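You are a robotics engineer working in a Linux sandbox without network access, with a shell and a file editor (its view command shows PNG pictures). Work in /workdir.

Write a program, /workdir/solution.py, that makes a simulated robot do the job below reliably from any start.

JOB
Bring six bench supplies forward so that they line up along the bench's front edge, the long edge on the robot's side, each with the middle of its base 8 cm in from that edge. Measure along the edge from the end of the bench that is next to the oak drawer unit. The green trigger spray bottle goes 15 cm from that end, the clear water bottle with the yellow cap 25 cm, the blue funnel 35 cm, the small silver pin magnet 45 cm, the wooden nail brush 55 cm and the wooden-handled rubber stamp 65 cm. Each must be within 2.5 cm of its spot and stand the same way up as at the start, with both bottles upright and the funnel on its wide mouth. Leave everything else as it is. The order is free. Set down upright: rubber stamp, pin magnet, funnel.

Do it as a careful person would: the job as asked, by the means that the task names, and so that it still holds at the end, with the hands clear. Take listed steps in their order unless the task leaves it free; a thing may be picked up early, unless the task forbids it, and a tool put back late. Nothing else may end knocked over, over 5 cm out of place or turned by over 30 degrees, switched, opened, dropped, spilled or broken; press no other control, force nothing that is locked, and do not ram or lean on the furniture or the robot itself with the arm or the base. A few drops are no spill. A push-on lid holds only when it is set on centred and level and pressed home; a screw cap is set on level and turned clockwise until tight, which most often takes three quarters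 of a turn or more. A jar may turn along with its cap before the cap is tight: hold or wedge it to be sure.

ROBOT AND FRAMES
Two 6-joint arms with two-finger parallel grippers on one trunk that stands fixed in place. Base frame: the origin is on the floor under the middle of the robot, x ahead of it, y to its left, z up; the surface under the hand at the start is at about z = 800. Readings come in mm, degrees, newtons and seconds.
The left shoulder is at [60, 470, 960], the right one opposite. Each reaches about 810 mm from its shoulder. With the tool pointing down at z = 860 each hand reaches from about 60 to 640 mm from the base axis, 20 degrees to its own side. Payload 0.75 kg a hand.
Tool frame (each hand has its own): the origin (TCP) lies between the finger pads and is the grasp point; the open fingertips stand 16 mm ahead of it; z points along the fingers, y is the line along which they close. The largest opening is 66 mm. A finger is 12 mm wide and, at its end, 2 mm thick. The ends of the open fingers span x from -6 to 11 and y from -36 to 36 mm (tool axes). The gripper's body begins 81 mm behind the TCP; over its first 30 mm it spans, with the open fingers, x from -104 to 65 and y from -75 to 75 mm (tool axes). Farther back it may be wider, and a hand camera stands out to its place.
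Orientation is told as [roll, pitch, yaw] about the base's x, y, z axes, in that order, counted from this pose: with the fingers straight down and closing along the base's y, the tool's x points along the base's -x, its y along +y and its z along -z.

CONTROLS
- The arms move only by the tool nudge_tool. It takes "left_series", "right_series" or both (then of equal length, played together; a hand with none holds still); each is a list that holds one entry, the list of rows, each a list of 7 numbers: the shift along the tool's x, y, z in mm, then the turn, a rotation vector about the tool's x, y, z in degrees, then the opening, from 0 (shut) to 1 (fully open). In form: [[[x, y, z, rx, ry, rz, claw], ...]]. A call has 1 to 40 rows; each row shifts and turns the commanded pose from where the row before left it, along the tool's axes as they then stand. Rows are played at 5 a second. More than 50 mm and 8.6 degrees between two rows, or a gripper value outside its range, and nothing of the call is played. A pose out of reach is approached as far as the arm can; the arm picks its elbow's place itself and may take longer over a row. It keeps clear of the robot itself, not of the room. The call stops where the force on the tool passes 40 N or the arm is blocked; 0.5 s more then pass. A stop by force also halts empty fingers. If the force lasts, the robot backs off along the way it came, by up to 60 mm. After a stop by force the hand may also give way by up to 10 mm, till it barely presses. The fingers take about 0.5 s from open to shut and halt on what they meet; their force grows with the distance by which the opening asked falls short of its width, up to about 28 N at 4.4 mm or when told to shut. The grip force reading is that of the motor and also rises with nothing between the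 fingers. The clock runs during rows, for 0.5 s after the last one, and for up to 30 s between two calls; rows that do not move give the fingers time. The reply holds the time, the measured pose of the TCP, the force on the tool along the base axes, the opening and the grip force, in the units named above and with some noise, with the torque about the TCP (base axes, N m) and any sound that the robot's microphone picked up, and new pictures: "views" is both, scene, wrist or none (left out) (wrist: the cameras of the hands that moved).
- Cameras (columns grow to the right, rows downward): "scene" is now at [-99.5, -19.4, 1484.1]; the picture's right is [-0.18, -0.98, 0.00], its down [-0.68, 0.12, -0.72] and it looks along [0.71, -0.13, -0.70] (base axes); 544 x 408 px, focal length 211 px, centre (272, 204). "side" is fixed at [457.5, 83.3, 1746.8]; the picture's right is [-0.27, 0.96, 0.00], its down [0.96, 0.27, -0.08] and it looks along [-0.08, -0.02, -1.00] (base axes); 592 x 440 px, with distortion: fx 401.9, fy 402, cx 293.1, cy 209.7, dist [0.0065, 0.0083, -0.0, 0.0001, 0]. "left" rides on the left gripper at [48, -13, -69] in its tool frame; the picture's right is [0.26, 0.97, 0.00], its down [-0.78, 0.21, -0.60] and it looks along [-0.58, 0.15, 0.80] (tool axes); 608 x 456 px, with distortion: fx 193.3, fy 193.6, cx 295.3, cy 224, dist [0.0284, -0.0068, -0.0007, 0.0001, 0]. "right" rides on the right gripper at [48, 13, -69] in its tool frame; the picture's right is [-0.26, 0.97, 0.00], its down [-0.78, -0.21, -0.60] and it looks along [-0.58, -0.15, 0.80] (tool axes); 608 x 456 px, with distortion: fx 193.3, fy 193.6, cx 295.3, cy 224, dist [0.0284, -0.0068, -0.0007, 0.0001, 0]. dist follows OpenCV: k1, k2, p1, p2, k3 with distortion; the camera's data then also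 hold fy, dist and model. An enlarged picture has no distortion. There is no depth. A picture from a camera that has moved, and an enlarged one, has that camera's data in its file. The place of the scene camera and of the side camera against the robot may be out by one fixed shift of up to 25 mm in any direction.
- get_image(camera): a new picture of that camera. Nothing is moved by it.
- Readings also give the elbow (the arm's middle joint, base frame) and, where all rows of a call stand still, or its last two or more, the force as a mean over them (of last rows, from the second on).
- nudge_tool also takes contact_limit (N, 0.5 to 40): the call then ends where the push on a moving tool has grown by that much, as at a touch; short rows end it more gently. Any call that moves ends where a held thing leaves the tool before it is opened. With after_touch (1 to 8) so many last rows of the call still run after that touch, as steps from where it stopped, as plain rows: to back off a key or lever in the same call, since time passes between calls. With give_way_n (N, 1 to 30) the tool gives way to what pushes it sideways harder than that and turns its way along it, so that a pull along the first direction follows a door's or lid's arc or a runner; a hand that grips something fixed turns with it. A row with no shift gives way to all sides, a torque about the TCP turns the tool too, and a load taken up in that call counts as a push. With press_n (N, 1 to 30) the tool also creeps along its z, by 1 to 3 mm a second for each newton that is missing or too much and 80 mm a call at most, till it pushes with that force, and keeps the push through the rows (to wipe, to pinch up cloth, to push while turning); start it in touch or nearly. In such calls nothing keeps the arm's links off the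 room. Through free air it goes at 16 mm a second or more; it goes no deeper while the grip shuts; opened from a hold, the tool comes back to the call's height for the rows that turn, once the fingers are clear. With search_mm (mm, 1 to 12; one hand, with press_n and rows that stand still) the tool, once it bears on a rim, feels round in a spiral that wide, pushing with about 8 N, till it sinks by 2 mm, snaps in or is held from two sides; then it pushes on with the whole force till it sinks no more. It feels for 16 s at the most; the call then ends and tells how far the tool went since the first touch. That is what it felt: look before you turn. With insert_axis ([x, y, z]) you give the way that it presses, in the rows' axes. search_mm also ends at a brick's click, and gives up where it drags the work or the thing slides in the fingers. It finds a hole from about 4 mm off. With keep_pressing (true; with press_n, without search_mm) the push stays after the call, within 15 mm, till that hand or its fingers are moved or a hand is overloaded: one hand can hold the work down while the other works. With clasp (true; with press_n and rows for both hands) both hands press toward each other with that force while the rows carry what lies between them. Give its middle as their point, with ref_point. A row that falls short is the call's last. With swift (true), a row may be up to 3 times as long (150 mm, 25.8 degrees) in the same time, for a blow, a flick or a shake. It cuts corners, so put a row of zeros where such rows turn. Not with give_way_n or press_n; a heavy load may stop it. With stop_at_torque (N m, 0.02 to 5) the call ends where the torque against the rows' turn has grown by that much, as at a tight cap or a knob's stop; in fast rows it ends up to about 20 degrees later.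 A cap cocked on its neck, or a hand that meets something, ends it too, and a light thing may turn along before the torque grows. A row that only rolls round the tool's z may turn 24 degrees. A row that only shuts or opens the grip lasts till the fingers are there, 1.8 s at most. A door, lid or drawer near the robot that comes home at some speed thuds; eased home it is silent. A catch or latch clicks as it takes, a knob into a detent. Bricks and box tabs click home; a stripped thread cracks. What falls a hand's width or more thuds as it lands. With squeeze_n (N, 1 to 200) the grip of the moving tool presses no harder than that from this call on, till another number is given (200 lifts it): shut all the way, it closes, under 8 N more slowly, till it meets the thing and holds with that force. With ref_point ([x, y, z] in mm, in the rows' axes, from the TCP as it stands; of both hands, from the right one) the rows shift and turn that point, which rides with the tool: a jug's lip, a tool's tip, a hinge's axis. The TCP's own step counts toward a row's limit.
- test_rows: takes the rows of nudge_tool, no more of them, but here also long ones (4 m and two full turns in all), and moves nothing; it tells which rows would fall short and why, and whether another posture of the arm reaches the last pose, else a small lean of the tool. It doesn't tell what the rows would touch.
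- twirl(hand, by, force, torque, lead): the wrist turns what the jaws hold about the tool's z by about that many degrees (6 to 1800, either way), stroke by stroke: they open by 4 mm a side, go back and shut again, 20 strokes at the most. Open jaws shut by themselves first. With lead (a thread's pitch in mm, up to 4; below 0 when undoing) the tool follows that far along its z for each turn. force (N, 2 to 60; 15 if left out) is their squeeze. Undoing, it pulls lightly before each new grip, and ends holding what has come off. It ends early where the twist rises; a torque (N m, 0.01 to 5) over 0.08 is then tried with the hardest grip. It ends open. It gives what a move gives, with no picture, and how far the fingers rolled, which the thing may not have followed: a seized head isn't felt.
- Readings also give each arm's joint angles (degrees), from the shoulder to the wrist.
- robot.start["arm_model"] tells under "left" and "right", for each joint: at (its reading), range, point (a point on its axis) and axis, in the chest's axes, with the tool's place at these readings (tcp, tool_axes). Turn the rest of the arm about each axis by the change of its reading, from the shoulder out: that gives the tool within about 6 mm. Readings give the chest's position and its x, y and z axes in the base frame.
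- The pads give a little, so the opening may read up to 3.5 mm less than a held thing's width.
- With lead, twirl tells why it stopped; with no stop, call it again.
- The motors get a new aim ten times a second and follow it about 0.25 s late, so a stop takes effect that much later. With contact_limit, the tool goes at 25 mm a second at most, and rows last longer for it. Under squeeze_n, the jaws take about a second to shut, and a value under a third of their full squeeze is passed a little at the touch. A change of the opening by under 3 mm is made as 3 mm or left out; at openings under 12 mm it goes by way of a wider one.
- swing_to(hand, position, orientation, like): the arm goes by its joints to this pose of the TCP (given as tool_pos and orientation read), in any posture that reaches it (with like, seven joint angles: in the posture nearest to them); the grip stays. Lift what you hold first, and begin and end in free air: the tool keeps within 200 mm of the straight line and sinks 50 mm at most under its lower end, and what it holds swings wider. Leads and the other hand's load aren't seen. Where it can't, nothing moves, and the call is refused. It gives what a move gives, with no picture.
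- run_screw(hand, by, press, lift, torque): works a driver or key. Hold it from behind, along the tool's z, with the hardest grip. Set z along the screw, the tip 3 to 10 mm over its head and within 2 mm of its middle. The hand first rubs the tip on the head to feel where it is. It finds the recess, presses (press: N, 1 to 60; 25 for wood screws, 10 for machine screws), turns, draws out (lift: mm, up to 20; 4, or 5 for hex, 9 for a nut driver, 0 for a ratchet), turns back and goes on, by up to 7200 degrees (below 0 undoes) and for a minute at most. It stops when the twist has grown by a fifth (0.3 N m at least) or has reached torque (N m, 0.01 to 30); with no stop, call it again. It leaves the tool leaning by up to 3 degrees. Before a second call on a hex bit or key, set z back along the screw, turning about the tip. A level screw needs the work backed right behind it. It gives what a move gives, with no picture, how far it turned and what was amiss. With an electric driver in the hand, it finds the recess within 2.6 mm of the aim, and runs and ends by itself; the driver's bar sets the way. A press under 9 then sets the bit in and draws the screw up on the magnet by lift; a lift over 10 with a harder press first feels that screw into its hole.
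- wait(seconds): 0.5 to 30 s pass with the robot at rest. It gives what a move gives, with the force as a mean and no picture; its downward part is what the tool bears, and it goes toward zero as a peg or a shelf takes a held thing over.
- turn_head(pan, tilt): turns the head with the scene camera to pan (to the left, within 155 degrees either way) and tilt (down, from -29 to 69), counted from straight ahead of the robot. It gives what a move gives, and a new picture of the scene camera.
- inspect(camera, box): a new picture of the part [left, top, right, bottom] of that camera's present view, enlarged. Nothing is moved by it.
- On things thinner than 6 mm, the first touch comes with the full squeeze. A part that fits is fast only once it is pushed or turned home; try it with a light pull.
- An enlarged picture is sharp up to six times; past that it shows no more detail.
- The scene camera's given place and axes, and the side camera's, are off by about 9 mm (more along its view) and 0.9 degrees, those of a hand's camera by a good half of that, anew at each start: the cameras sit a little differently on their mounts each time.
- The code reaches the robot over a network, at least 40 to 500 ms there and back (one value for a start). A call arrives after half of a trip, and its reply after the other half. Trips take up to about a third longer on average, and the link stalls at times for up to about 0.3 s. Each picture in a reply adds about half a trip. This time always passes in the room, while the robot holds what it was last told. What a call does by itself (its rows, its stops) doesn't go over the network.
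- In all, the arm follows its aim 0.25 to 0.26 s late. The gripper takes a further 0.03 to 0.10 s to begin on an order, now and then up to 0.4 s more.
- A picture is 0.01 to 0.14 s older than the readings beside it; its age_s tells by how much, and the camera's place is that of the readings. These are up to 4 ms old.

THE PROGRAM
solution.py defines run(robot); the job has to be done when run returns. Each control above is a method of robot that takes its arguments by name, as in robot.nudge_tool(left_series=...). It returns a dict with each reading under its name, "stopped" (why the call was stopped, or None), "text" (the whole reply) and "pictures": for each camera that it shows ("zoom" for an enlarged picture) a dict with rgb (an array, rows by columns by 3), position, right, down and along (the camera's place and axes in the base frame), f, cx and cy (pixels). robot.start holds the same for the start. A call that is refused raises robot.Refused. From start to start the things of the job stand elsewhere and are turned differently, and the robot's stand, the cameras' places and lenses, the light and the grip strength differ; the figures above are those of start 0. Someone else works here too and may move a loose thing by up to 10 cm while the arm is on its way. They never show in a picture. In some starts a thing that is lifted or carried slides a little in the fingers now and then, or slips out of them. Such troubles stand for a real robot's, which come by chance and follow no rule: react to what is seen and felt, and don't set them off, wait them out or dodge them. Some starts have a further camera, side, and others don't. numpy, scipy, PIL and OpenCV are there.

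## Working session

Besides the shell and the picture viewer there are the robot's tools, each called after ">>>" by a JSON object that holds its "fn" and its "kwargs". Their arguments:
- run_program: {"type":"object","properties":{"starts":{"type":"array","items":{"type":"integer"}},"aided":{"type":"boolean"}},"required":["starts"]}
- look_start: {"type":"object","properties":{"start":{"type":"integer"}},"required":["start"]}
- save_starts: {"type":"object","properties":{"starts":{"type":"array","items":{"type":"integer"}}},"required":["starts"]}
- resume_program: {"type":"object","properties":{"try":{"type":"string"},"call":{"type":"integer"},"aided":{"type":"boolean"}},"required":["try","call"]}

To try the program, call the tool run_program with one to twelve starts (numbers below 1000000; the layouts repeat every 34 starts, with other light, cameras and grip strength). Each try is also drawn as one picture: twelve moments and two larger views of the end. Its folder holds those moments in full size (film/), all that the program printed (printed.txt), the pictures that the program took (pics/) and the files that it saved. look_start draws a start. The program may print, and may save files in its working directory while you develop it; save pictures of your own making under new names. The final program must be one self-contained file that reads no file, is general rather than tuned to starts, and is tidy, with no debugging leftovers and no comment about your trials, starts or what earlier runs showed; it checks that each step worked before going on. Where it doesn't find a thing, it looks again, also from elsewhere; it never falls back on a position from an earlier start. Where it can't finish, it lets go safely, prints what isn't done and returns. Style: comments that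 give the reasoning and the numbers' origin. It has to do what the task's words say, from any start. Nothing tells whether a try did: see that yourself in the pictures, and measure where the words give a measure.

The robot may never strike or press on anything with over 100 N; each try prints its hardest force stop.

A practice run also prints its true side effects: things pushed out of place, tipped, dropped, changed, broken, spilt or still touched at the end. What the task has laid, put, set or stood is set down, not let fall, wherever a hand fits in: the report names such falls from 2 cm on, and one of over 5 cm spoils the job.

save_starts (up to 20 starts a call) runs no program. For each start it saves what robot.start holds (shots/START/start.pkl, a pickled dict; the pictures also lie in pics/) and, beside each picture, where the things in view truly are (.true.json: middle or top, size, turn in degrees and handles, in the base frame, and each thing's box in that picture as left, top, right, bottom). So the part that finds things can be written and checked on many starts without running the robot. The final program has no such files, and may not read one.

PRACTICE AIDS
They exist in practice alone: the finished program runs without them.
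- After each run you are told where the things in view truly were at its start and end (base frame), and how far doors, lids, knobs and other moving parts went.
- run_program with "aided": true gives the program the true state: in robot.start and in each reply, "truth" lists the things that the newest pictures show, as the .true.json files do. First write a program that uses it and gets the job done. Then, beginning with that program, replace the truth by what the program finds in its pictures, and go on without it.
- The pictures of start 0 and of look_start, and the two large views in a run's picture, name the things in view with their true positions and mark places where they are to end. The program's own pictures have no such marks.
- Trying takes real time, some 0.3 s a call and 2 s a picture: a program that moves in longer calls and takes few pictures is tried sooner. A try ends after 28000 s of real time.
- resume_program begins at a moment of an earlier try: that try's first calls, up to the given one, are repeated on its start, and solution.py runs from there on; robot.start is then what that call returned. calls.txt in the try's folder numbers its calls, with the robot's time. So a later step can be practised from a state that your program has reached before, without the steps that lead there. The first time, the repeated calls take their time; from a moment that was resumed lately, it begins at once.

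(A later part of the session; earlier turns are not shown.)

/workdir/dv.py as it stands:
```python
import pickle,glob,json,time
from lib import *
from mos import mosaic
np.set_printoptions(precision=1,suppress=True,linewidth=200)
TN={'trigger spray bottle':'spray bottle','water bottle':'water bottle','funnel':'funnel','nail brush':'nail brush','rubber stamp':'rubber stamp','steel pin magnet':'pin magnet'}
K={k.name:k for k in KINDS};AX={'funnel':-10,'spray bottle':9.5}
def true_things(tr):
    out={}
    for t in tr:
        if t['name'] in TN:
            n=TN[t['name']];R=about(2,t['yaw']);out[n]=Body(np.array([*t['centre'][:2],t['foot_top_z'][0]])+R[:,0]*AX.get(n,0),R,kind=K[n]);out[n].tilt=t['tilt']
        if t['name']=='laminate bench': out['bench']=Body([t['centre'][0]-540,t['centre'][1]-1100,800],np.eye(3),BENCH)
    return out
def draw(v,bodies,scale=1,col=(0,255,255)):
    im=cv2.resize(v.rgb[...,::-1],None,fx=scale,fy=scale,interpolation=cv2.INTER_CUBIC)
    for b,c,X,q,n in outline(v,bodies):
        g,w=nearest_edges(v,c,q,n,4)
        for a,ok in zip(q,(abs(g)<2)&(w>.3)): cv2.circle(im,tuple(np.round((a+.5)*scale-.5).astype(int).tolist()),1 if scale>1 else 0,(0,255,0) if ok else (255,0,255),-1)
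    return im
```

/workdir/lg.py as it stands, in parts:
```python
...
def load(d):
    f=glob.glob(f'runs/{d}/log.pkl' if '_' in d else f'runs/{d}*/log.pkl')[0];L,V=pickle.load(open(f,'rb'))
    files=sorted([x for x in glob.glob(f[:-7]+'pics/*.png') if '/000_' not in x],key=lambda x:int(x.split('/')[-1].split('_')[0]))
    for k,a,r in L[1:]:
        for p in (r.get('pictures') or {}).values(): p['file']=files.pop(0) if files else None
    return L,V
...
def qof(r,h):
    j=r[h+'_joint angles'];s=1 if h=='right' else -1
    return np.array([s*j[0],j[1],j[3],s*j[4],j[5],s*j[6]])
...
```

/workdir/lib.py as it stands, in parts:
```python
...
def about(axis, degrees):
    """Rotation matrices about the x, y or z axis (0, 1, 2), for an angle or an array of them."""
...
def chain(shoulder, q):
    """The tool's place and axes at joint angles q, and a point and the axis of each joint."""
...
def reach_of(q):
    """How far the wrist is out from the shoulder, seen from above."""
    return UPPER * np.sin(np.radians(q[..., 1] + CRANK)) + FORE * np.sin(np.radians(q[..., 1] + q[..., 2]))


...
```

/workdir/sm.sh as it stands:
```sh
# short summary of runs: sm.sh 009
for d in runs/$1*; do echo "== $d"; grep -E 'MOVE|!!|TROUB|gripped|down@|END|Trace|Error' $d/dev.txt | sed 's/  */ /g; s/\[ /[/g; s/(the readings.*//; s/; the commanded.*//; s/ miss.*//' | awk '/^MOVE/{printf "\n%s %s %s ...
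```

>>> {"fn": "run_program", "kwargs": {"starts": [7171,8173,8183,8168]}}

```text
start 7171: the program ran to its end; ended at 688 s after 479 calls; force stops 13, the hardest at 40 N; side effects: none; picture: runs/033_start7171/film.png
truly, at the start (base frame, mm): nail brush middle [454.0, 129.0, 817.0], turned -90.0 degrees; laminate bench middle [810.0, 800.0, 400.0], turned -90.0 degrees; rubber stamp middle [467.0, 287.0, 839.0], turned -90.0 degrees; steel pin magnet middle [603.0, 300.0, 813.0], turned -173.0 degrees; trigger spray bottle middle [618.0, -77.0, 912.0], turned -90.0 degrees; water bottle middle [550.0, 40.0, 906.0], turned -90.0 degrees; funnel middle [650.0, 170.0, 862.0], turned -90.0 degrees; lid middle [550.0, 40.0, 1010.0], turned -90.0 degrees; spray bottle trigger middle [618.0, -46.0, 980.0], turned to -0.0 degrees (shut 0.0, open 20.0)
truly, at the end (base frame, mm): nail brush middle [350.0, 248.0, 817.0], turned -80.0 degrees; laminate bench middle [810.0, 800.0, 400.0], turned -90.0 degrees; rubber stamp middle [352.0, 350.0, 839.0], turned -90.0 degrees; steel pin magnet middle [350.0, 154.0, 813.0], turned 148.0 degrees; trigger spray bottle middle [358.0, -152.0, 912.0], turned -170.0 degrees; water bottle middle [353.0, -55.0, 906.0], turned -90.0 degrees; funnel middle [344.0, 47.0, 862.0], turned -138.0 degrees; spray bottle trigger middle [388.0, -147.0, 980.0], turned to -0.0 degrees (shut 0.0, open 20.0); big amethyst cluster middle [612.0, 577.0, 829.0], turned -90.0 degrees; lid middle [353.0, -55.0, 1010.0], turned -90.0 degrees; pale amethyst middle [659.0, 559.0, 829.0], turned -90.0 degrees
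truly, parts that move: spray bottle trigger turns from 0 (shut) to 20 (open) degrees: -0 at the start, -0 to -0 on the way, -0 at the end; ultrasonic bath timer knob turns from 0 (shut) to 270 (open) degrees: 0 at the start, 0 to 0 on the way, 0 at the end
Setback: the right arm is stopped again and again.
Setback: the right arm is stopped again and again.
Setback: the right arm is stopped again and again.
Setback: the right arm is stopped again and again.

start 8173: the program ran to its end; ended at 477 s after 310 calls; force stops 3, the hardest at 40 N; side effects: none; picture: runs/033_start8173/film.png
truly, at the start (base frame, mm): nail brush middle [363.0, 58.0, 817.0], turned -90.0 degrees; laminate bench middle [810.0, 750.0, 400.0], turned -90.0 degrees; rubber stamp middle [531.0, 232.0, 839.0], turned -90.0 degrees; steel pin magnet middle [531.0, 158.0, 813.0], turned -23.0 degrees; trigger spray bottle middle [630.0, -146.0, 912.0], turned -90.0 degrees; water bottle middle [493.0, -53.0, 906.0], turned -89.0 degrees; funnel middle [650.0, 120.0, 862.0], turned -90.0 degrees; lid middle [493.0, -53.0, 1010.0], turned -89.0 degrees; spray bottle trigger middle [630.0, -115.0, 980.0], turned to -0.0 degrees (shut 0.0, open 20.0)
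truly, at the end (base frame, mm): nail brush middle [352.0, 197.0, 817.0], turned -93.0 degrees; laminate bench middle [810.0, 750.0, 400.0], turned -90.0 degrees; rubber stamp middle [351.0, 298.0, 839.0], turned -90.0 degrees; steel pin magnet middle [351.0, 105.0, 813.0], turned -41.0 degrees; trigger spray bottle middle [360.0, -201.0, 912.0], turned -160.0 degrees; water bottle middle [351.0, -105.0, 906.0], turned -89.0 degrees; funnel middle [342.0, -2.0, 862.0], turned -139.0 degrees; spray bottle trigger middle [389.0, -191.0, 980.0], turned to -0.0 degrees (shut 0.0, open 20.0); lid middle [351.0, -105.0, 1010.0], turned -89.0 degrees; big amethyst cluster middle [612.0, 527.0, 829.0], turned -90.0 degrees; pale amethyst middle [659.0, 509.0, 829.0], turned -90.0 degrees
truly, parts that move: spray bottle trigger turns from 0 (shut) to 20 (open) degrees: -0 at the start, -0 to -0 on the way, -0 at the end; ultrasonic bath timer knob turns from 0 (shut) to 270 (open) degrees: 0 at the start, 0 to 0 on the way, 0 at the end; ultrasonic bath power button slides from 0 (shut) to 2 (open) mm: -0 at the start, -0 to -0 on the way, -0 at the end
Setback: the nail brush is not where it was.
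Setback: the right arm is stopped again and again.

start 8183: the program ran to its end; ended at 474 s after 325 calls; force stops 4, the hardest at 40 N; side effects: none; picture: runs/033_start8183/film.png
truly, at the start (base frame, mm): nail brush middle [448.0, 189.0, 817.0], turned -90.0 degrees; laminate bench middle [760.0, 750.0, 400.0], turned -90.0 degrees; rubber stamp middle [402.0, 218.0, 839.0], turned -90.0 degrees; steel pin magnet middle [397.0, 106.0, 813.0], turned 68.0 degrees; trigger spray bottle middle [580.0, -71.0, 912.0], turned -90.0 degrees; water bottle middle [500.0, -10.0, 906.0], turned -90.0 degrees; funnel middle [600.0, 120.0, 862.0], turned -90.0 degrees; lid middle [500.0, -10.0, 1010.0], turned -90.0 degrees; spray bottle trigger middle [580.0, -40.0, 980.0], turned to -0.0 degrees (shut 0.0, open 20.0); big amethyst cluster middle [562.0, 527.0, 829.0], turned -90.0 degrees; pale amethyst middle [609.0, 509.0, 829.0], turned -90.0 degrees; small dark amethyst middle [633.0, 501.0, 818.0], turned -90.0 degrees; measuring jug middle [700.0, -220.0, 872.0], turned -90.0 degrees; field-found quartz middle [746.0, 296.0, 818.0], turned -90.0 degrees; field-found fluorite middle [748.0, 205.0, 818.0], turned -90.0 degrees; long dark amethyst middle [605.0, 559.0, 824.0], turned -90.0 degrees
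truly, at the end (base frame, mm): nail brush middle [301.0, 198.0, 817.0], turned -129.0 degrees; laminate bench middle [760.0, 750.0, 400.0], turned -90.0 degrees; rubber stamp middle [303.0, 293.0, 839.0], turned -81.0 degrees; steel pin magnet middle [300.0, 101.0, 813.0], turned 47.0 degrees; trigger spray bottle middle [306.0, -203.0, 912.0], turned -171.0 degrees; water bottle middle [301.0, -106.0, 906.0], turned -90.0 degrees; funnel middle [296.0, -8.0, 862.0], turned -139.0 degrees; spray bottle trigger middle [336.0, -198.0, 980.0], turned to -0.0 degrees (shut 0.0, open 20.0); lid middle [301.0, -106.0, 1010.0], turned -90.0 degrees; big amethyst cluster middle [562.0, 527.0, 829.0], turned -90.0 degrees; pale amethyst middle [609.0, 509.0, 829.0], turned -90.0 degrees; long dark amethyst middle [605.0, 559.0, 824.0], turned -90.0 degrees; small dark amethyst middle [633.0, 501.0, 818.0], turned -90.0 degrees; grey and purple jasper middle [669.0, 521.0, 822.0], turned -90.0 degrees; alabaster slab middle [609.0, 620.0, 814.0], turned -90.0 degrees
truly, parts that move: spray bottle trigger turns from 0 (shut) to 20 (open) degrees: -0 at the start, -0 to -0 on the way, -0 at the end
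Setback: the right arm is stopped again and again.

start 8168: the program ran to its end; ended at 392 s after 282 calls; force stops 0; side effects: none; picture: runs/033_start8168/film.png
truly, at the start (base frame, mm): nail brush middle [352.0, 225.0, 817.0], turned -90.0 degrees; laminate bench middle [760.0, 800.0, 400.0], turned -90.0 degrees; rubber stamp middle [640.0, 332.0, 839.0], turned -90.0 degrees; steel pin magnet middle [490.0, 338.0, 813.0], turned -46.0 degrees; trigger spray bottle middle [428.0, -35.0, 912.0], turned -90.0 degrees; water bottle middle [500.0, 40.0, 906.0], turned -90.0 degrees; funnel middle [598.0, 171.0, 862.0], turned -180.0 degrees; spray bottle trigger middle [428.0, -4.0, 980.0], turned to -0.0 degrees (shut 0.0, open 20.0); lid middle [500.0, 40.0, 1010.0], turned -90.0 degrees
truly, at the end (base frame, mm): nail brush middle [301.0, 247.0, 817.0], turned -89.0 degrees; laminate bench middle [760.0, 800.0, 400.0], turned -90.0 degrees; rubber stamp middle [303.0, 347.0, 839.0], turned -130.0 degrees; steel pin magnet middle [301.0, 152.0, 813.0], turned -45.0 degrees; trigger spray bottle middle [296.0, -151.0, 912.0], turned -51.0 degrees; water bottle middle [298.0, -52.0, 906.0], turned -101.0 degrees; funnel middle [294.0, 59.0, 862.0], turned 139.0 degrees; big amethyst cluster middle [562.0, 577.0, 829.0], turned -90.0 degrees; spray bottle trigger middle [276.0, -128.0, 980.0], turned to -0.0 degrees (shut 0.0, open 20.0); pale amethyst middle [609.0, 559.0, 829.0], turned -90.0 degrees; long dark amethyst middle [605.0, 609.0, 824.0], turned -90.0 degrees; small bismuth bar middle [553.0, 649.0, 812.0], turned -90.0 degrees; bismuth crystal middle [572.0, 656.0, 816.0], turned -90.0 degrees; lid middle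 [298.0, -52.0, 1010.0], turned -101.0 degrees; grey and purple jasper middle [669.0, 571.0, 822.0], turned -90.0 degrees
truly, parts that move: spray bottle trigger turns from 0 (shut) to 20 (open) degrees: -0 at the start, -0 to -0 on the way, -0 at the end
```

```bash
cd /workdir && cat t14.py; for s in 7171 8173 8183; do echo == $s; grep -E 'MOVE.*spray|!!|gripped|down@' runs/033_start$s/dev.txt | sed -n '/spray/,$p' | cut -c1-200; done
```

```text
from lg import *
L,V=load(sys.argv[1]);h=sys.argv[2];sh=np.array([60,470*(1 if h=='left' else -1),960.])
D={d[0]:d for d in pickle.load(open(f'runs/{sys.argv[1]}/drives.pkl','rb'))}
for i in range(int(sys.argv[3]),int(sys.argv[4])):
    n,k,r=L[i]
    if n!='nudge_tool' or h+'_series' not in k: continue
    q=qof(r,h);p,R,pts,ax=chain(sh,q)
    print(i,len(k[h+'_series'][0]),'q',q,'st%d'%np.linalg.norm(pts[3]-sh),'F',np.array(r[h+'_wrist_force']),'z',r[h+'_tool_pos'][2],'lag',(D[i][4]-D[i][5]) if i in D else '', r['stopped'][11:18] if r['stopped'] else '')
== 7171
MOVE@231 t332 spray bottle right [ 602.1  -85.9 1008.    70.    80. ] -> [ 336.9 -157.3 1043.   120.    80. ] cost 13.4
  gripped w 24.4 miss [ 1.4 -0.1 -1.7]
!! call 258 stopped in row 4 (right hand): the force on the tool passed its limit at 40 N (the readings are from after the stop); the commanded pose is now the measured one []
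!! call 259 stopped in row 3 (right hand): the force on the tool passed its limit at 40 N (the readings are from after the stop); the commanded pose is now the measured one []
!! call 260 stopped in row 4 (right hand): the force on the tool passed its limit at 40 N (the readings are from after the stop); the commanded pose is now the measured one []
  down@263 z -1.2 calls 3
MOVE@275 t395 spray bottle right [ 597.3  -88.  1008.    50.    60. ] -> [ 336.9 -157.3 1043.    10.    60. ] cost 5.4
  gripped w 23.7 miss [0.7 1.3 0.2]
!! call 294 stopped in row 2 (right hand): the force on the tool passed its limit at 40 N (the readings are from after the stop); the commanded pose is now the measured one []
!! call 298 stopped in row 6 (right hand): the force on the tool passed its limit at 40 N (the readings are from after the stop); the commanded pose is now the measured one []
!! call 299 stopped in row 4 (right hand): the force on the tool passed its limit at 40 N (the readings are from after the stop); the commanded pose is now the measured one []
!! call 300 stopped in row 5 (right hand): the force on the tool passed its limit at 40 N (the readings are from after the stop); the commanded pose is now the measured one []
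  down@302 z 3.4 calls 2
MOVE@314 t444 spray bottle right [ 589.4  -76.5 1008.    20.    70. ] -> [ 336.9 -157.3 1043.     0.    70. ] cost 7.6
  gripped w 23.9 miss [0.5 0.7 0.1]
!! call 335 stopped in row 5 (right hand): the force on the tool passed its limit at 40 N (the readings are from after the stop); the commanded pose is now the measured one []
!! call 336 stopped in row 6 (right hand): the force on the tool passed its limit at 40 N (the readings are from after the stop); the commanded pose is now the measured one []
!! call 337 stopped in row 5 (right hand): the force on the tool passed its limit at 40 N (the readings are from after the stop); the commanded pose is now the measured one []
  down@344 z 2.8 calls 7
MOVE@356 t500 spray bottle right [ 583.8  -76.7 1008.    20.    70. ] -> [ 336.9 -157.3 1043.     0.    70. ] cost 11.1
  gripped w 23.7 miss [0.2 0.1 0.9]
!! call 379 stopped in row 5 (right hand): the force on the tool passed its limit at 40 N (the readings are from after the stop); the commanded pose is now the measured one []
!! call 380 stopped in row 7 (right hand): the force on the tool passed its limit at 40 N (the readings are from after the stop); the commanded pose is now the measured one []
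!! call 381 stopped in row 6 (right hand): the force on the tool passed its limit at 40 N (the readings are from after the stop); the commanded pose is now the measured one []
  down@388 z 9.2 calls 7
MOVE@400 t564 spray bottle right [ 580.2  -71.3 1008.    30.    50. ] -> [ 546.9 -166.5 1043.    90.    50. ] cost 4.9
  gripped w 23.9 miss [1.5 0.  0.1]
  down@427 z -0.8 calls 3
MOVE@439 t623 spray bottle right [ 546.8 -165.1 1008.    70.    60. ] -> [ 336.9 -157.3 1043.    10.    60. ] cost 4.6
  gripped w 23.7 miss [-0.4 -0.4 -1.4]
  down@467 z 1.5 calls 2
== 8173
MOVE@231 t357 spray bottle right [ 644. -144. 1008.   70.   80.] -> [ 366.6 -200.3 1043.   120.    80. ] cost 9.0
  gripped w 24.0 miss [ 2.6 -0.8 -0.8]
!! call 254 stopped in row 6 (right hand): the force on the tool passed its limit at 40 N (the readings are from after the stop); the commanded pose is now the measured one []
!! call 255 stopped in row 4 (right hand): the force on the tool passed its limit at 40 N (the readings are from after the stop); the commanded pose is now the measured one []
!! call 256 stopped in row 5 (right hand): the force on the tool passed its limit at 40 N (the readings are from after the stop); the commanded pose is now the measured one []
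  down@261 z 4.0 calls 5
MOVE@270 t414 spray bottle right [ 622.3 -157.2 1008.    60.    50. ] -> [ 366.6 -200.3 1043.    20.    50. ] cost 3.7
  gripped w 24.0 miss [0.5 0.7 0.7]
  down@301 z 2.2 calls 2
== 8183
MOVE@241 t354 spray bottle right [ 596.   -85.3 1008.    70.    70. ] -> [ 317.3 -213.6 1043.   100.    70. ] cost 5.3
  gripped w 23.9 miss [-0.7  0.9  1.6]
!! call 263 stopped in row 3 (right hand): the force on the tool passed its limit at 40 N (the readings are from after the stop); the commanded pose is now the measured one []
!! call 267 stopped in row 4 (right hand): the force on the tool passed its limit at 40 N (the readings are from after the stop); the commanded pose is now the measured one []
!! call 268 stopped in row 4 (right hand): the force on the tool passed its limit at 40 N (the readings are from after the stop); the commanded pose is now the measured one []
!! call 269 stopped in row 6 (right hand): the force on the tool passed its limit at 40 N (the readings are from after the stop); the commanded pose is now the measured one []
  down@275 z 6.8 calls 6
MOVE@287 t415 spray bottle right [ 583.  -91. 1008.   50.   50.] -> [ 317.3 -213.6 1043.    10.    50. ] cost 7.4
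  gripped w 23.6 miss [0.7 0.5 0.5]
  down@313 z -0.8 calls 3
```

```bash
cd /workdir && sed -n '/    def miss(self)/,/^# -* the job/p' lib.py
```

```text
    def miss(self):
        return np.linalg.norm(chain(self.shoulder, self.goal())[0] - chain(self.shoulder, self.q)[0])

    def settle(self, within):
        """Nudges the joints that friction has left short till the tool is that near its pose."""
        for _ in range(5):
            gap = self.goal() - self.q
            if self.miss() < within and abs(gap[3:]).max() < 2:
                break
            levers = np.radians([550, 550, 450, 150, 200, 60])     # mm at the tool for a degree
            gap[abs(gap) * levers < within / 2.5] = 0
            if not self.drive(self.q + np.outer([0.5, 1], gap)):
                break

    def open_to(self, opening, **options):
        self.opening = opening
        self.play([np.zeros(6)] * 3, **options)

    def picture(self):
        return self.play([np.zeros(6)], "wrist")["pictures"][self.side]

    def find_mount(self):
        """Corrects the camera's place on the hand by where it sees the fingers, open and shut."""
        scenes = []
        for opening in (0.0, FULL_OPENING / 2, FULL_OPENING):
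            self.open_to(opening)
            scenes.append((View(self.picture(), self.mount), fingers(self.width)))
        fit(scenes, {self.mount: spread(4, 0.6)}, (30, 24, 18, 13, 9, 6, 4, 3, 3))


# ------------------------------------------------------------------ planning
# Costs are near 0 for a roomy, easy move, near 1 for a tight one and NEVER for a collision.

NEVER = 100.0
ABOVE_ALL = TOP + 285   # from here the fingertips pass 40 mm over the spray bottle, the tallest thing
BACK_OFF = 80.0         # a grip is approached and left along the fingers, from this far
TILTS, HEADINGS = np.arange(0, 81, 10.0), np.arange(-180, 180, 10.0)
SWINGS = wrap(HEADINGS - HEADINGS[:, None])     # from each heading to each other one

# The hand as boxes (x from, to, half width, z from, to) in the tool's axes.  They share out the
# span that the robot's description gives, as the pictures of the hand show it.
HAND_BOXES = np.array([(-45, 45, 75, -125, -62), (-108, -40, 28, -150, -78), (33, 65, 32, -100, -53),
                       (-40, 40, 45, -230, -125)], float)
FINGER_BOXES = np.array([(-6, 11, 8, -5, 16), (-14, 18, 21, -30, -5), (-27, 28, 40, -62, -30)], float)
FOREARM_RADIUS = 48.0
PLATFORM = (175.0, 905.0)       # the robot's own deck ends at this x and z


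def spot_of(bench, kind):
    return bench.place(np.array([EDGE_IN, kind.along + kind.give, 0.0]))


def boxes_of(opening):
    return np.vstack([HAND_BOXES, FINGER_BOXES + [0, 0, opening / 2, 0, 0]])


def hand_gap(poses, boxes, points):
    """The distance between points and the hand's boxes, for each pose."""
    gap = np.full(len(poses), np.inf)
    if len(points):
        into_tool, origins = flip(axes_of(poses)).astype(np.float32), poses[:, :3, None].astype(np.float32)
        x, y, z = np.moveaxis(into_tool @ points.T.astype(np.float32) - into_tool @ origins, 1, 0)
        for x0, x1, half, z0, z1 in boxes.tolist():
            out = np.maximum(np.maximum(x0 - x, x - x1), 0) ** 2 + np.maximum(abs(y) - half, 0) ** 2
            gap = np.minimum(gap, (out + np.maximum(np.maximum(z0 - z, z - z1), 0) ** 2).min(1))
    return np.sqrt(gap)


def tightness(gap, touch=4.0, roomy=35.0):
    return np.where(gap < touch, NEVER, 3 * ramp(gap, roomy, touch) ** 2)


def strain(arm, poses):
    """The cost of postures that are stretched, near a singularity, or near the bench or the deck."""
    q, stretch = arm.joints(poses, 1)
    # (value, from where it costs, where it is ruled out): the arm is straight at 606 mm, the
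    # joints end at 70, 126 and 175 degrees, and a straight wrist cannot be steered.
    limits = [(stretch, 530, 598), (stretch, 260, 170), (q[:, 1], 60, 68), (abs(q[:, 3]), 35, 150),
              (q[:, 4], 35, 15), (q[:, 4], 100, 120), (abs(q[:, 5]), 90, 160)]
    R = axes_of(poses)
    corners = np.array([(x, side * half, z) for x0, x1, half, z0, z1 in HAND_BOXES
                        for x in (x0, x1) for side in (-1, 1) for z in (z0, z1)])
    x, _, z = np.moveaxis(R @ corners.T + poses[:, :3, None], 1, 0)
    limits += [(z.min(1) - TOP, 30, 8), (np.maximum(x - PLATFORM[0], z - PLATFORM[1]).min(1), 35, 8)]
    shares = np.array([ramp(*limit) for limit in limits])
    return np.where(shares.max(0) < 1, 3 * (shares ** 3).sum(0), NEVER)


def hauling(arm, kind, start, end):
    """The cost of drawing a bottle in from one reach of the wrist to another.

    From far out it is rather swung round at the same reach, and turned inward by the wrist.
    """
    return kind.heavy * 14 * ramp(start, arm.lifts_to - 15, arm.lifts_to + 15) ** 2 * ramp(start - end, 0, 8)


def crowding(arm, poses, opening, points, roomy=35.0):
    """The cost of the hand or the forearm being near points."""
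    gap = hand_gap(poses, boxes_of(opening), points)
    high = points[points[:, 2] > TOP + 90]      # the forearm never comes lower than this
    if len(high):
        joints = chain(arm.shoulder, joints_for(arm.shoulder, poses[:, :3], axes_of(poses))[0])[2]
        along = np.linspace(joints[:, 2], joints[:, 3], 8)
        gap = np.minimum(gap, cKDTree(high).query(along, distance_upper_bound=100)[0].min(0) - FOREARM_RADIUS - 5)
    return tightness(gap, 4, roomy)


def backed_off(poses, distance):
    """Poses drawn back along the fingers, and up if those lie flat."""
    way = -axes_of(poses)[..., 2] + UP * ramp(poses[..., 4:], 30, 70) * 0.4
    return poses + np.concatenate([way * distance, 0 * way[..., :2]], -1)


def on_approach(cost, poses):
    """The worst of a cost on the last stretch to each pose."""
    return np.max([cost(backed_off(poses, distance)) for distance in (0, BACK_OFF / 2, BACK_OFF)], 0)


def all_grips(kind, place):
    """Every pose that has the gripped part of a thing at a place, by tilt and heading."""
    tilt, heading = np.meshgrid(TILTS, HEADINGS, indexing="ij")
    return np.c_[np.tile(place + UP * kind.height, (tilt.size, 1)), heading.ravel(), tilt.ravel()]


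def askew(thing, heading):
    """By how much closing fingers turn a flat thing into line with them."""
    return wrap(2 * (heading - thing.yaw)) / 2 if thing.kind.flat else 0 * heading


def route(arm, start, end, cost, bend):
    """The best of many smooth curves between two poses, as (cost, poses).

    Their two control points scatter by bend, in polar terms; shorter curves are tried first.
    """
    t = np.linspace(0, 1, 28)[:, None]
    chance = np.random.default_rng(0)
    pulls = chance.normal(size=(2, 300, 1, 5)) * bend * np.linspace(0, 1, 300)[:, None, None]
    pulls[..., 2] = abs(pulls[..., 2])
    a, b = polar(arm.shoulder, np.array([start, end]))
    curves = from_polar(arm.shoulder, a + (b - a) * t + 3 * t * (1 - t) * ((1 - t) * pulls[0] + t * pulls[1]))
    detours = np.linalg.norm(np.diff(curves, axis=1), axis=2).sum(1) / 500
    ends = cost(np.array([start, end])).max()
    best = NEVER, curves[0]
    for batch in np.argsort(detours).reshape(-1, 10):
        # A look at a few poses of each curve rules out most of them.
        costs = cost(curves[batch, 4::6].reshape(-1, 5)).reshape(len(batch), -1)
        batch = batch[detours[batch] + costs.max(1).clip(ends) + costs.mean(1) < best[0] - 0.1]
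        if not len(batch):
            continue
        costs = cost(curves[batch].reshape(-1, 5)).reshape(len(batch), -1)
        totals = detours[batch] + costs.max(1) + costs.mean(1)
        if totals.min() < best[0]:
            best = totals.min(), curves[batch[totals.argmin()]]
    return best


def free_route(arm, start, end, opening, points):
    """A way for the empty hand.  It keeps above the bottles where it can: things may be moved."""
    def cost(poses):
        low = ramp(poses[:, 2], ABOVE_ALL + 5, TOP + 150)
        return strain(arm, poses) + crowding(arm, poses, opening, points, 60) + 2 * low
    return route(arm, start, end, cost, np.array([18, 120, 200, 20, 10]))


def carrying_route(arm, start, end, thing, points, clutter):
    """A way for a thing that is gripped at the start, as low over the bench as can be."""
    load = (thin(thing.points, 20) - start[:3]) @ axes_of(start)
    trees = cKDTree(points), cKDTree(clutter)
    nearest, farthest = np.sort(arm.reaches(np.array([start, end])))

    def cost(poses):
        carried = load @ flip(axes_of(poses)) + poses[:, None, :3]
        gap, stray = (tree.query(carried, distance_upper_bound=45)[0].min(1) for tree in trees)
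        return (strain(arm, poses) + hauling(arm, thing.kind, arm.reaches(poses), farthest)
                + crowding(arm, poses, 30, points) + tightness(gap, 6, 45) + tightness(stray, 6, 30).clip(0, 4))

    # A bottle that starts and ends far out keeps its reach on the way.
    held_out = thing.kind.heavy and nearest > arm.lifts_to - 10
    bend = np.array([25, 0 if held_out else 180, 0, 35, 0])
    best = NEVER, None
    for height, risk in ((thing.kind.clearance, 0), (115, 14), (265, 22)):      # over nothing, small things, all
        if best[0] > risk:
            rise = np.linspace(10, height, 8)[:, None] * np.eye(5)[2]
            total, way = route(arm, start + rise[-1], end + rise[-1], cost, bend)
            total += risk + cost(np.vstack([start + rise, end + rise])).max() / 2
            best = (total, way) if total < min(best[0], NEVER / 2) else best
    return best


class Site:
    """The costs of having a thing in the fingers at one place, by arm, tilt and heading."""

    def __init__(self, arms, thing, clutter, as_it_stands, failed=()):
        self.arms, self.thing, self.poses = arms, thing, all_grips(thing.kind, thing.p)
        own = 0.5 * ((self.poses[:, 4] - 25) / 40) ** 2       # a little tilt shows the camera more
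        if as_it_stands:
            # The grip has some five times the torque that it takes to turn a bottle on the bench.
            off = abs(askew(thing, self.poses[:, 3]))
            own += np.where(off > 26, NEVER, 1.5 * (off / 26) ** 2)
            own += tightness(hand_gap(self.poses, HAND_BOXES, thing.points), 3, 15)
        for grip in failed:     # what has not worked from one side is tried from another
            own += 2 * np.exp(-((self.poses - grip) ** 2).sum(1) / 25 ** 2)
        self.base = np.array([own + on_approach(lambda poses: strain(arm, poses), self.poses) for arm in arms])
        self.base += self.near(clutter).clip(0, 3)
        self.known = {}

    def near(self, points):
        cost = np.zeros_like(self.base)
        close = points[np.linalg.norm(points[:, :2] - self.thing.p[:2], axis=1) < 330]
        for arm, row, possible in zip(self.arms, cost, self.base < NEVER):
            if possible.any() and len(close):
                row[possible] = on_approach(lambda poses: crowding(arm, poses, self.thing.kind.opening, close),
                                            self.poses[possible])
        return cost

    def among(self, others):
        """The costs as [arm, tilt, heading], and the cost of the thing itself standing here."""
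        for other in others:
            if other not in self.known:
                self.known[other] = self.near(other.points), gap_between(self.thing.points, other.points)
        hand = self.base + sum(self.known[other][0] for other in others)
        gap = min([np.inf] + [self.known[other][1] for other in others])
        return hand.reshape(len(self.arms), len(TILTS), -1), float(tightness(gap, 8, 16))


def pairings(arms, kind, take, start, put, end):
    """The costs of a move between two places as [arm, tilt, first heading, last heading].

    A thing has to keep its tilt to stay upright, so only the heading changes on the way.
    """
    costs = take[..., None] + put[..., None, :] + (SWINGS / 120) ** 2
    for arm, row in zip(arms, costs if kind.heavy else ()):
        a, b = (arm.reaches(all_grips(kind, place)).reshape(len(TILTS), -1) for place in (start, end))
        row += hauling(arm, kind, a[..., None], b[..., None, :])
    return costs


Move = collections.namedtuple("Move", "cost arm thing place grip way_in way_over")


class Planner:
    """Chooses the next move, with the moves after it in mind."""

    DETOUR = 9.0        # the cost of setting a thing down on the way and gripping it anew

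    def __init__(self, arms, bench, things, unfinished, clutter, failures):
        self.arms, self.bench, self.things, self.clutter = arms, bench, things, clutter
        self.unfinished = frozenset(unfinished)
        # Till its grip is chosen, a thing is taken to end with its long side across the row.
        self.ends = {thing: Body(spot_of(bench, thing.kind), bench.R, kind=thing.kind) for thing in unfinished}
        self.sites = {thing: (Site(arms, thing, clutter, True, failures[thing.kind]), Site(arms, end, clutter, False))
                      for thing, end in self.ends.items()}
        self.totals = {frozenset(): 0.0}

    def others(self, thing, left):
        """The other things as they stand when only some are left to be moved."""
        return [other if other in left else self.ends.get(other, other) for other in self.things if other is not thing]

    def step(self, thing, left):
        """The cost of moving this thing next and then the rest of those left, in their best order."""
        (take, _), (put, spot) = (site.among(self.others(thing, left)) for site in self.sites[thing])
        own = min((take.min(2) + put.min(2)).min() + spot, take.min() + self.DETOUR)
        rest = left - {thing}
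        if rest not in self.totals:
            self.totals[rest] = min(self.step(other, rest) for other in rest)
        return own + self.totals[rest]

    def next_move(self):
        moves = []
        for thing in sorted(self.unfinished, key=lambda thing: self.step(thing, self.unfinished)):
            later = self.totals[self.unfinished - {thing}]
            if all(self.step(thing, self.unfinished) + 1 < total for total, _ in moves):
                move = self.move_to(thing, self.sites[thing][1])
                moves += [(move.cost + later, move)] if move else []
        # Rather than force a tight move, a thing is set aside; it costs a move more.
        for thing in sorted(self.unfinished, key=lambda thing: self.step(thing, self.unfinished)):
            later = self.totals[self.unfinished - {thing}] + self.DETOUR
            if all(later + 1 < total for total, _ in moves):
                move = self.move_aside(thing)
                moves += [(move.cost + later, move)] if move else []
        return min(moves, key=lambda entry: entry[0])[1] if moves else None

    def move_to(self, thing, site):
        """The best way to bring a thing to a site, or None."""
        others = self.others(thing, self.unfinished)
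        points, neighbours = cloud(others), cloud(others + self.others(thing, frozenset()))
        take, put = self.sites[thing][0].among(others)[0], site.among(others)[0]
        # The room that the thing has at the site, now and in the end, for each turn that it may get.
        tree, standing = cKDTree(points), cKDTree(neighbours)
        turned = thing.kind.skin @ flip(about(2, HEADINGS)) + site.thing.p
        room = (tightness(tree.query(turned, distance_upper_bound=50)[0].min(1), 8, 16)
                + tightness(standing.query(turned, distance_upper_bound=50)[0].min(1), 8, 45).clip(0, 4) / 2)
        room = np.max([np.roll(room, steps) for steps in range(-2, 3)], 0)      # it may turn by 20 degrees more
        yaws = (thing.yaw + askew(thing, HEADINGS))[:, None] + SWINGS
        costs = (pairings(self.arms, thing.kind, take, thing.p, put, site.thing.p)
                 + room[np.round((yaws + 180) / 10).astype(int) % len(HEADINGS)])
        best = None
        choices = costs.reshape(-1, len(HEADINGS) ** 2)
        for choice in np.argsort(choices.min(1))[:4]:
            cost = choices[choice].min()
            if cost >= (best.cost - 1.5 if best else NEVER):
                break
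            arm, tilt = self.arms[choice // len(TILTS)], TILTS[choice % len(TILTS)]
            first, last = divmod(choices[choice].argmin(), len(HEADINGS))
            lift = UP * thing.kind.height
            grip = np.r_[thing.p + lift, HEADINGS[first], tilt]
            release = np.r_[site.thing.p + lift, HEADINGS[first] + SWINGS[first, last], tilt]
            over, way_over = carrying_route(arm, grip, release, thing, points, self.clutter)
            if over < NEVER and (best is None or cost + over < best.cost):
                before = backed_off(grip, BACK_OFF)
                into, way_in = free_route(arm, arm.rest, before, thing.kind.opening, cloud(self.things))
                if into < NEVER:
                    best = Move(cost + over, arm, thing, site.thing.p, grip, way_in, way_over)
        return best

    def move_aside(self, thing):
        """A move to a free place that blocks no spot and from which the thing's own is in reach."""
        others = self.others(thing, self.unfinished)
        taken = np.vstack([cloud(others + self.others(thing, frozenset())), self.clutter])[:, :2]
        places = self.bench.place(np.array([(x, y, 0.0) for x in range(80, 400, 35) for y in range(100, 800, 35)]))
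        room = cKDTree(taken).query(places[:, :2])[0] - np.linalg.norm(thing.kind.skin[:, :2], axis=1).max()
        places = places[(room > 15) & (np.linalg.norm(places - thing.p, axis=1) > 60)]
        take, goal = self.sites[thing][0].among(others)[0], self.ends[thing].p
        put = self.sites[thing][1].base.reshape(take.shape)
        costs = []
        for place in places:
            here = np.array([strain(arm, all_grips(thing.kind, place)) for arm in self.arms]).reshape(take.shape)
            costs.append(pairings(self.arms, thing.kind, take, thing.p, here, place).min()
                         + pairings(self.arms, thing.kind, here, place, put, goal).min()
                         + (np.linalg.norm(place - thing.p) + np.linalg.norm(place - goal)) / 500)
        moves = [self.move_to(thing, Site(self.arms, Body(places[k], thing.R, kind=thing.kind), self.clutter, False))
                 for k in np.argsort(costs)[:5] if costs[k] < NEVER]
        return min(filter(None, moves), key=lambda move: move.cost, default=None)


# ------------------------------------------------------------------ the job
```

```bash
cd /workdir && cat > t14.py <<'E'
from lg import *
L,V=load(sys.argv[1]);h=sys.argv[2];sh=np.array([60,470*(1 if h=='left' else -1),960.])
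D={d[0]:d for d in pickle.load(open(f'runs/{sys.argv[1]}/drives.pkl','rb'))}
for i in range(int(sys.argv[3]),int(sys.argv[4])):
    n,k,r=L[i]
    if n!='nudge_tool' or h+'_series' not in k: continue
    q=qof(r,h);p,R,pts,ax=chain(sh,q);F=np.array(r[h+'_wrist_force'])@about(2,q[0])
    print(i,len(k[h+'_series'][0]),'q',q,'r%d'%reach_of(q),'F',F.round().astype(int),'z',r[h+'_tool_pos'][2],'lag',(D[i][4]-D[i][5])[:3] if i in D else '', r['stopped'][11:18] if r['stopped'] else '')
E
python3 t14.py 033_start7171 right 248 265; echo; python3 t14.py 033_start7171 right 288 304; echo; python3 t14.py 033_start7171 right 326 346; echo; python3 t14.py 033_start7171 right 372 390; echo; python3 t14.py 033_start7171 right 412 468
```

```text
248 3 q [  22.4   43.1   65.2   94.5   48.8 -110.2] r533 F [-18   0  -2] z 1013.5 lag [-0.1  1.2  0.5] 
249 3 q [  22.4   43.1   65.4   94.7   48.5 -110.6] r533 F [ 1 -1  2] z 1013.3 lag [-0.1  1.2 -0.3] 
250 1 q [  22.4   43.1   65.4   94.7   48.5 -110.6] r533 F [ 2 -1  3] z 1013.0 lag  
251 3 q [  22.4   43.5   64.9   93.3   48.5 -108.9] r534 F [-26   0   1] z 1009.2 lag [-0.1  0.4  0.5] 
252 3 q [  22.4   43.6   64.7   93.6   48.3 -109.3] r535 F [-15  -1   3] z 1008.6 lag  
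253 8 q [  22.5   43.9   58.1   86.6   48.4 -100.4] r544 F [-16   1 -10] z 1036.0 lag [-0.   2.4  1.4] 
254 3 q [  22.5   43.9   57.1   86.4   48.4 -100.1] r545 F [-11  -1  -8] z 1042.8 lag [-0.   2.4  1.5] 
255 1 q [  22.5   43.9   57.    86.4   48.4 -100.1] r545 F [ -9   0 -10] z 1043.2 lag  
258 19 q [  21.7   43.7   62.1   85.8   54.3 -103.3] r539 F [-27  -1  -5] z 1011.1 lag  row 4 (
259 20 q [  22.1   43.6   62.7   86.6   52.7 -103.4] r538 F [-10   0  -1] z 1008.4 lag  row 3 (
260 20 q [  21.6   43.3   63.4   86.7   53.6 -103.7] r536 F [-18   1  -3] z 1008.2 lag  row 4 (
261 5 q [  21.7   43.4   61.1   85.1   53.1 -102.7] r540 F [ -9  -1 -12] z 1018.6 lag [-0.   2.2  0.8] 
262 8 q [  21.7   43.2   63.2   86.2   53.  -105.3] r536 F [21  2 -6] z 1008.8 lag [ 0.2  2.  -0.5] 
263 6 q [  21.7   43.2   63.5   86.8   53.2 -106.2] r536 F [ 9  1 -1] z 1008.8 lag [ 0.2  0.6 -0.5] 
264 3 q [  21.6   43.2   63.5   87.4   53.4 -106.2] r536 F [7 1 0] z 1010.3 lag  

288 3 q [ 29.8  34.9  67.6  43.8  26.7 -55.2] r513 F [-13   0   1] z 1004.5 lag  
289 8 q [ 29.6  34.9  63.9  36.1  31.6 -47.1] r517 F [  7   0 -17] z 1016.0 lag [0.1 5.  1.2] 
290 3 q [ 29.6  34.9  63.4  36.4  31.8 -47.4] r517 F [ 20   0 -21] z 1021.0 lag [0.1 6.4 1.2] 
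291 3 q [ 29.6  34.8  63.3  35.8  31.8 -46.9] r517 F [ 28  -1 -19] z 1021.7 lag [0.1 6.5 1.1] 
292 3 q [ 29.6  34.7  63.2  35.9  32.  -47.1] r517 F [ 19   0 -20] z 1023.1 lag [0.1 6.4 1. ] 
293 3 q [ 29.7  34.7  63.1  35.5  32.  -46.6] r517 F [ 28  -3 -17] z 1023.8 lag [0.1 6.4 1. ] 
294 3 q [ 29.7  34.6  63.   35.9  31.9 -47.3] r517 F [3 1 1] z 1025.5 lag  row 2 (
295 1 q [ 29.7  34.7  63.1  36.   31.9 -47.3] r517 F [3 2 0] z 1025.1 lag  
298 40 q [ 32.6  34.6  64.1  25.   28.  -33.7] r516 F [ 0  0 -1] z 1018.0 lag  row 6 (
299 40 q [ 32.4  34.5  64.9  25.9  27.7 -34.6] r515 F [-9  2 -5] z 1012.4 lag  row 4 (
300 40 q [ 32.9  34.5  64.7  24.   27.1 -31.9] r515 F [ 5  1 -1] z 1015.3 lag  row 5 (
301 5 q [ 32.9  34.5  65.   23.   26.7 -31.6] r515 F [-3  0 -5] z 1012.7 lag [-0.1  0.8  0.1] 
302 7 q [ 32.9  34.5  66.5  26.   24.7 -34.6] r513 F [ 9 -2  1] z 1008.1 lag [-0.1  0.2  0.2] 
303 3 q [ 32.9  34.5  66.5  26.1  24.6 -34.7] r513 F [-4  0 -2] z 1008.4 lag  

326 9 q [ 41.4  33.9  75.5 -86.5  22.5  90.1] r500 F [-20   1   2] z 1010.0 lag [0.2 0.2 0.9] 
327 1 q [ 41.4  34.   75.5 -86.5  22.4  90.1] r500 F [-20   1   1] z 1010.2 lag  
328 3 q [ 41.4  34.4  74.8 -86.   22.4  89.5] r502 F [-20   1   2] z 1009.4 lag [0.2 0.2 1. ] 
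329 3 q [ 41.3  34.5  74.5 -85.6  22.4  88.9] r503 F [-19  -1   2] z 1009.8 lag  
330 9 q [ 41.1  34.4  71.9 -71.8  23.5  74.4] r506 F [ 11  -1 -20] z 1014.4 lag [-0.1  5.4  1.5] 
331 3 q [ 41.5  34.5  67.3 -67.1  24.8  69.3] r513 F [-19  -2  -8] z 1043.8 lag [-0.  2.  1.] 
332 1 q [ 41.5  34.5  67.2 -67.1  24.8  69.3] r513 F [-17  -2  -8] z 1044.2 lag  
335 24 q [ 41.9  34.1  72.5 -71.2  25.9  75.4] r505 F [-23   0  -4] z 1011.7 lag  row 5 (
336 26 q [ 41.5  34.1  72.7 -72.5  23.9  75.7] r505 F [-22   0  -4] z 1012.6 lag  row 6 (
337 26 q [ 41.6  34.   72.9 -72.7  24.4  75.8] r504 F [-21  -1  -5] z 1011.8 lag  row 5 (
338 5 q [ 41.4  34.1  70.1 -68.5  24.6  71.9] r508 F [ -7  -1 -12] z 1027.6 lag [ 0.1  2.  -0.2] 
339 3 q [ 41.4  34.1  68.3 -65.5  25.   68.8] r510 F [ -8   0 -12] z 1037.6 lag [ 0.1  2.  -0.2] 
340 3 q [ 41.5  34.   68.2 -64.6  25.4  67.5] r510 F [10  0 -7] z 1037.8 lag [-0.1  1.9 -1.1] 
341 3 q [ 41.5  34.   69.1 -64.4  25.5  67.7] r509 F [18  0 -4] z 1030.2 lag [-0.1  1.9 -1.5] 
342 3 q [ 41.5  34.   69.4 -65.2  25.4  68.4] r509 F [15  1 -3] z 1029.3 lag [-0.1  1.9 -1.8] 
343 3 q [ 41.6  33.9  70.3 -66.4  24.7  69.4] r507 F [19  1 -5] z 1024.9 lag [-0.   1.8 -1.2] 
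344 11 q [ 41.6  33.9  72.9 -73.1  23.8  76.9] r504 F [ 4  0 -1] z 1013.4 lag [ 0.   0.4 -1.4] 
345 3 q [ 41.6  33.9  73.  -73.8  23.4  77.5] r504 F [ 1  0 -2] z 1014.3 lag  

372 3 q [ 41.8  33.4  76.8 -87.9  22.7  92. ] r496 F [-19   0   2] z 1007.0 lag [-0.1  0.2  1.3] 
373 3 q [ 41.8  33.5  76.2 -85.8  23.   89.5] r498 F [-2  0 -5] z 1009.5 lag [0.1 2.4 1.1] 
374 3 q [ 41.8  33.4  76.1 -86.1  23.   90. ] r498 F [-3  0 -1] z 1011.0 lag  
375 9 q [ 41.7  33.5  69.7 -70.6  24.1  73. ] r507 F [-15  -1  -8] z 1040.1 lag [0.1 2.1 1.5] 
376 1 q [ 41.7  33.5  69.7 -70.6  24.1  73. ] r507 F [-15  -1  -8] z 1040.5 lag  
379 24 q [ 42.2  32.7  75.5 -76.1  25.6  80.2] r497 F [-22   1  -2] z 1010.3 lag  row 5 (
380 26 q [ 41.9  32.6  74.9 -74.8  24.   78. ] r498 F [-21   0  -4] z 1015.1 lag  row 7 (
381 26 q [ 42.1  32.5  74.8 -75.7  24.5  78.9] r498 F [-20   1  -5] z 1018.1 lag  row 6 (
382 5 q [ 41.8  32.6  73.2 -73.8  23.6  77.6] r500 F [ -5   1 -11] z 1028.2 lag [-0.   2.  -0.2] 
383 3 q [ 41.8  32.5  71.4 -69.5  24.2  72.6] r503 F [ -7  -1 -12] z 1036.9 lag [-0.3  1.9 -0.1] 
384 3 q [ 42.1  32.5  71.4 -70.2  25.2  73.5] r503 F [19 -2 -5] z 1037.5 lag [-0.1  1.9 -1.2] 
385 3 q [ 42.   32.5  72.6 -71.2  24.7  74.6] r501 F [19  2 -4] z 1030.1 lag [ 0.2  1.9 -1.5] 
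386 3 q [ 41.9  32.4  73.  -70.4  24.5  73.7] r500 F [11  2 -7] z 1026.7 lag [ 0.   1.9 -1.3] 
387 11 q [ 41.9  32.4  75.2 -78.8  23.3  83. ] r497 F [2 0 2] z 1020.2 lag [-0.3  0.  -1.6] 
388 2 q [ 41.9  32.4  75.3 -79.   23.1  83.4] r497 F [ 4  0 -7] z 1020.1 lag [-0.1  1.9 -0.9] 
389 3 q [ 41.9  32.4  75.2 -78.8  23.   82.9] r497 F [ 0  1 -8] z 1021.0 lag  

412 3 q [ 38.1  35.7  60.8 -10.9  35.9  11.1] r521 F [-25  -1  -4] z 1002.9 lag [0.1 0.4 0.9] 
413 3 q [ 38.1  35.7  60.6 -11.   36.   11. ] r521 F [-18   0  -1] z 1003.0 lag  
414 8 q [38.1 35.9 54.7 -9.7 42.8  9.4] r524 F [-17   0 -13] z 1029.5 lag [-0.1  2.2  2. ] 
415 3 q [38.1 36.  52.6 -9.2 43.7  8.6] r524 F [-22   0 -14] z 1042.1 lag [-0.1  2.3  1.2] 
416 3 q [38.1 35.9 53.7 -9.5 43.6  8.7] r524 F [16  0  2] z 1035.5 lag [-0.1  2.3  0.3] 
417 1 q [38.1 35.9 53.7 -9.5 43.6  8.7] r524 F [16 -1  1] z 1035.2 lag  
420 26 q [ 16.8  37.5  51.   47.1  80.4 -81.2] r530 F [-31   1 -13] z 1036.7 lag [0.2 1.2 0.7] 
421 3 q [ 16.8  37.4  51.   48.6  80.3 -81.6] r529 F [-10   1  -9] z 1041.3 lag [0.2 2.1 0.6] 
422 1 q [ 16.8  37.4  51.   48.6  80.3 -81.6] r529 F [-9  1 -8] z 1041.5 lag  
423 3 q [ 17.2  37.5  50.9  47.2  80.8 -80.4] r530 F [-18   0 -14] z 1037.6 lag [-0.1  2.   1.3] 
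424 3 q [ 17.2  37.5  50.3  48.   81.1 -80.6] r530 F [-7  1 -9] z 1042.7 lag [-0.1  2.1  1. ] 
425 8 q [ 17.2  37.2  55.2  48.6  77.6 -84.6] r528 F [12 -1  1] z 1019.2 lag [-0.1  1.9  0. ] 
426 8 q [ 17.2  37.2  57.6  49.4  76.2 -86.4] r528 F [-2  0  3] z 1007.9 lag [-0.1  0.8  0.1] 
427 6 q [ 17.1  37.3  57.6  49.6  76.2 -86.4] r528 F [2 0 4] z 1007.9 lag [-0.   0.8 -0.4] 
428 3 q [ 17.   37.3  57.6  50.   76.  -86.7] r528 F [-1 -1  3] z 1008.4 lag  
429 13 q [ 10.7  34.4  50.6  48.9  88.3 -82.5] r517 F [ 0  1 -9] z 1070.0 lag [0.2 3.3 0.1] 
430 23 q [  2.  -25.2 110.4   8.7  39.7 -14.1] r225 F [14 -1  8] z 1168.9 lag [-0.1  1.7 -0.1] 
441 3 q [  2.  -25.3 110.5   8.6  39.7 -14. ] r224 F [-4  0 -5] z 1168.9 lag  
442 18 q [ 10.5  15.8  86.4  61.3  60.4 -89. ] r432 F [-18   0  -4] z 1067.4 lag [-0.3  0.1  0.8] 
445 5 q [ 10.8  15.7  86.5  61.6  59.9 -88.6] r432 F [16  1  1] z 1067.4 lag [-0.2  2.4 -0. ] 
446 1 q [ 10.8  15.7  86.5  61.6  60.  -88.6] r432 F [16  0  0] z 1067.5 lag  
447 10 q [ 14.6  21.6  84.1  63.4  55.6 -90.6] r455 F [-19   0  -2] z 1034.3 lag [-0.3  0.2  0.7] 
448 1 q [ 14.6  21.6  84.   63.4  55.6 -90.6] r455 F [-17  -1  -2] z 1034.6 lag  
449 9 q [ 18.   26.9  81.3  65.3  51.6 -91.4] r474 F [-20   0   0] z 1005.6 lag [-0.2  0.4  0.6] 
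450 3 q [ 17.9  26.9  81.5  65.7  51.2 -92. ] r473 F [23  0 -1] z 1006.1 lag [0.1 2.6 0. ] 
451 3 q [ 17.9  26.6  81.5  65.1  51.2 -91.7] r473 F [11  1 -6] z 1007.6 lag [0.2 2.4 0.8] 
452 1 q [ 17.9  26.5  81.5  65.1  51.2 -91.7] r472 F [12  1 -6] z 1007.9 lag  
453 3 q [ 17.9  26.5  81.4  65.   51.7 -91.9] r473 F [-6  0  1] z 1008.7 lag [0.2 0.2 0.7] 
454 3 q [ 17.9  26.7  81.4  65.   51.7 -91.8] r473 F [-15   0   0] z 1007.1 lag [0.2 0.1 0.8] 
455 3 q [ 17.9  26.8  81.3  65.   51.8 -91.7] r473 F [-9  1  2] z 1006.0 lag  
456 8 q [ 17.7  25.5  77.8  60.7  54.2 -85.2] r475 F [  1   0 -15] z 1032.6 lag [-0.   3.7  1.4] 
457 3 q [ 17.8  25.   77.2  60.5  54.7 -84.9] r474 F [  4   0 -14] z 1040.8 lag [-0.3  3.9  1.1] 
458 1 q [ 17.8  24.9  77.2  60.5  54.7 -84.9] r474 F [  5   0 -13] z 1041.7 lag  
461 40 q [ 35.2  20.9  85.4 -59.4  36.8  69.5] r451 F [26 -1 -7] z 1031.5 lag  
462 16 q [ 65.7  -3.7 118.7 -70.6  51.3  94.6] r312 F [19  2 -6] z 1036.6 lag [-0.   2.6  0.5] 
463 3 q [ 65.7  -4.3 118.7 -70.6  51.1  94.6] r310 F [  2   0 -16] z 1041.3 lag [0.  2.7 1.4] 
464 3 q [ 65.6  -4.3 118.5 -70.9  51.3  94.2] r310 F [ -9  -1 -11] z 1043.5 lag [0.1 1.  1.4] 
465 1 q [ 65.6  -4.3 118.4 -70.9  51.4  94.2] r311 F [ -9   0 -11] z 1043.8 lag  
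466 8 q [ 65.8  -1.6 121.2 -75.1  50.2 101.6] r312 F [1 0 2] z 1015.8 lag [-0.2  0.4  0.2] 
467 7 q [ 65.9  -1.  122.2 -77.9  49.8 104.4] r311 F [2 2 9] z 1011.8 lag [-0.1 -0.3 -0.1] 
```

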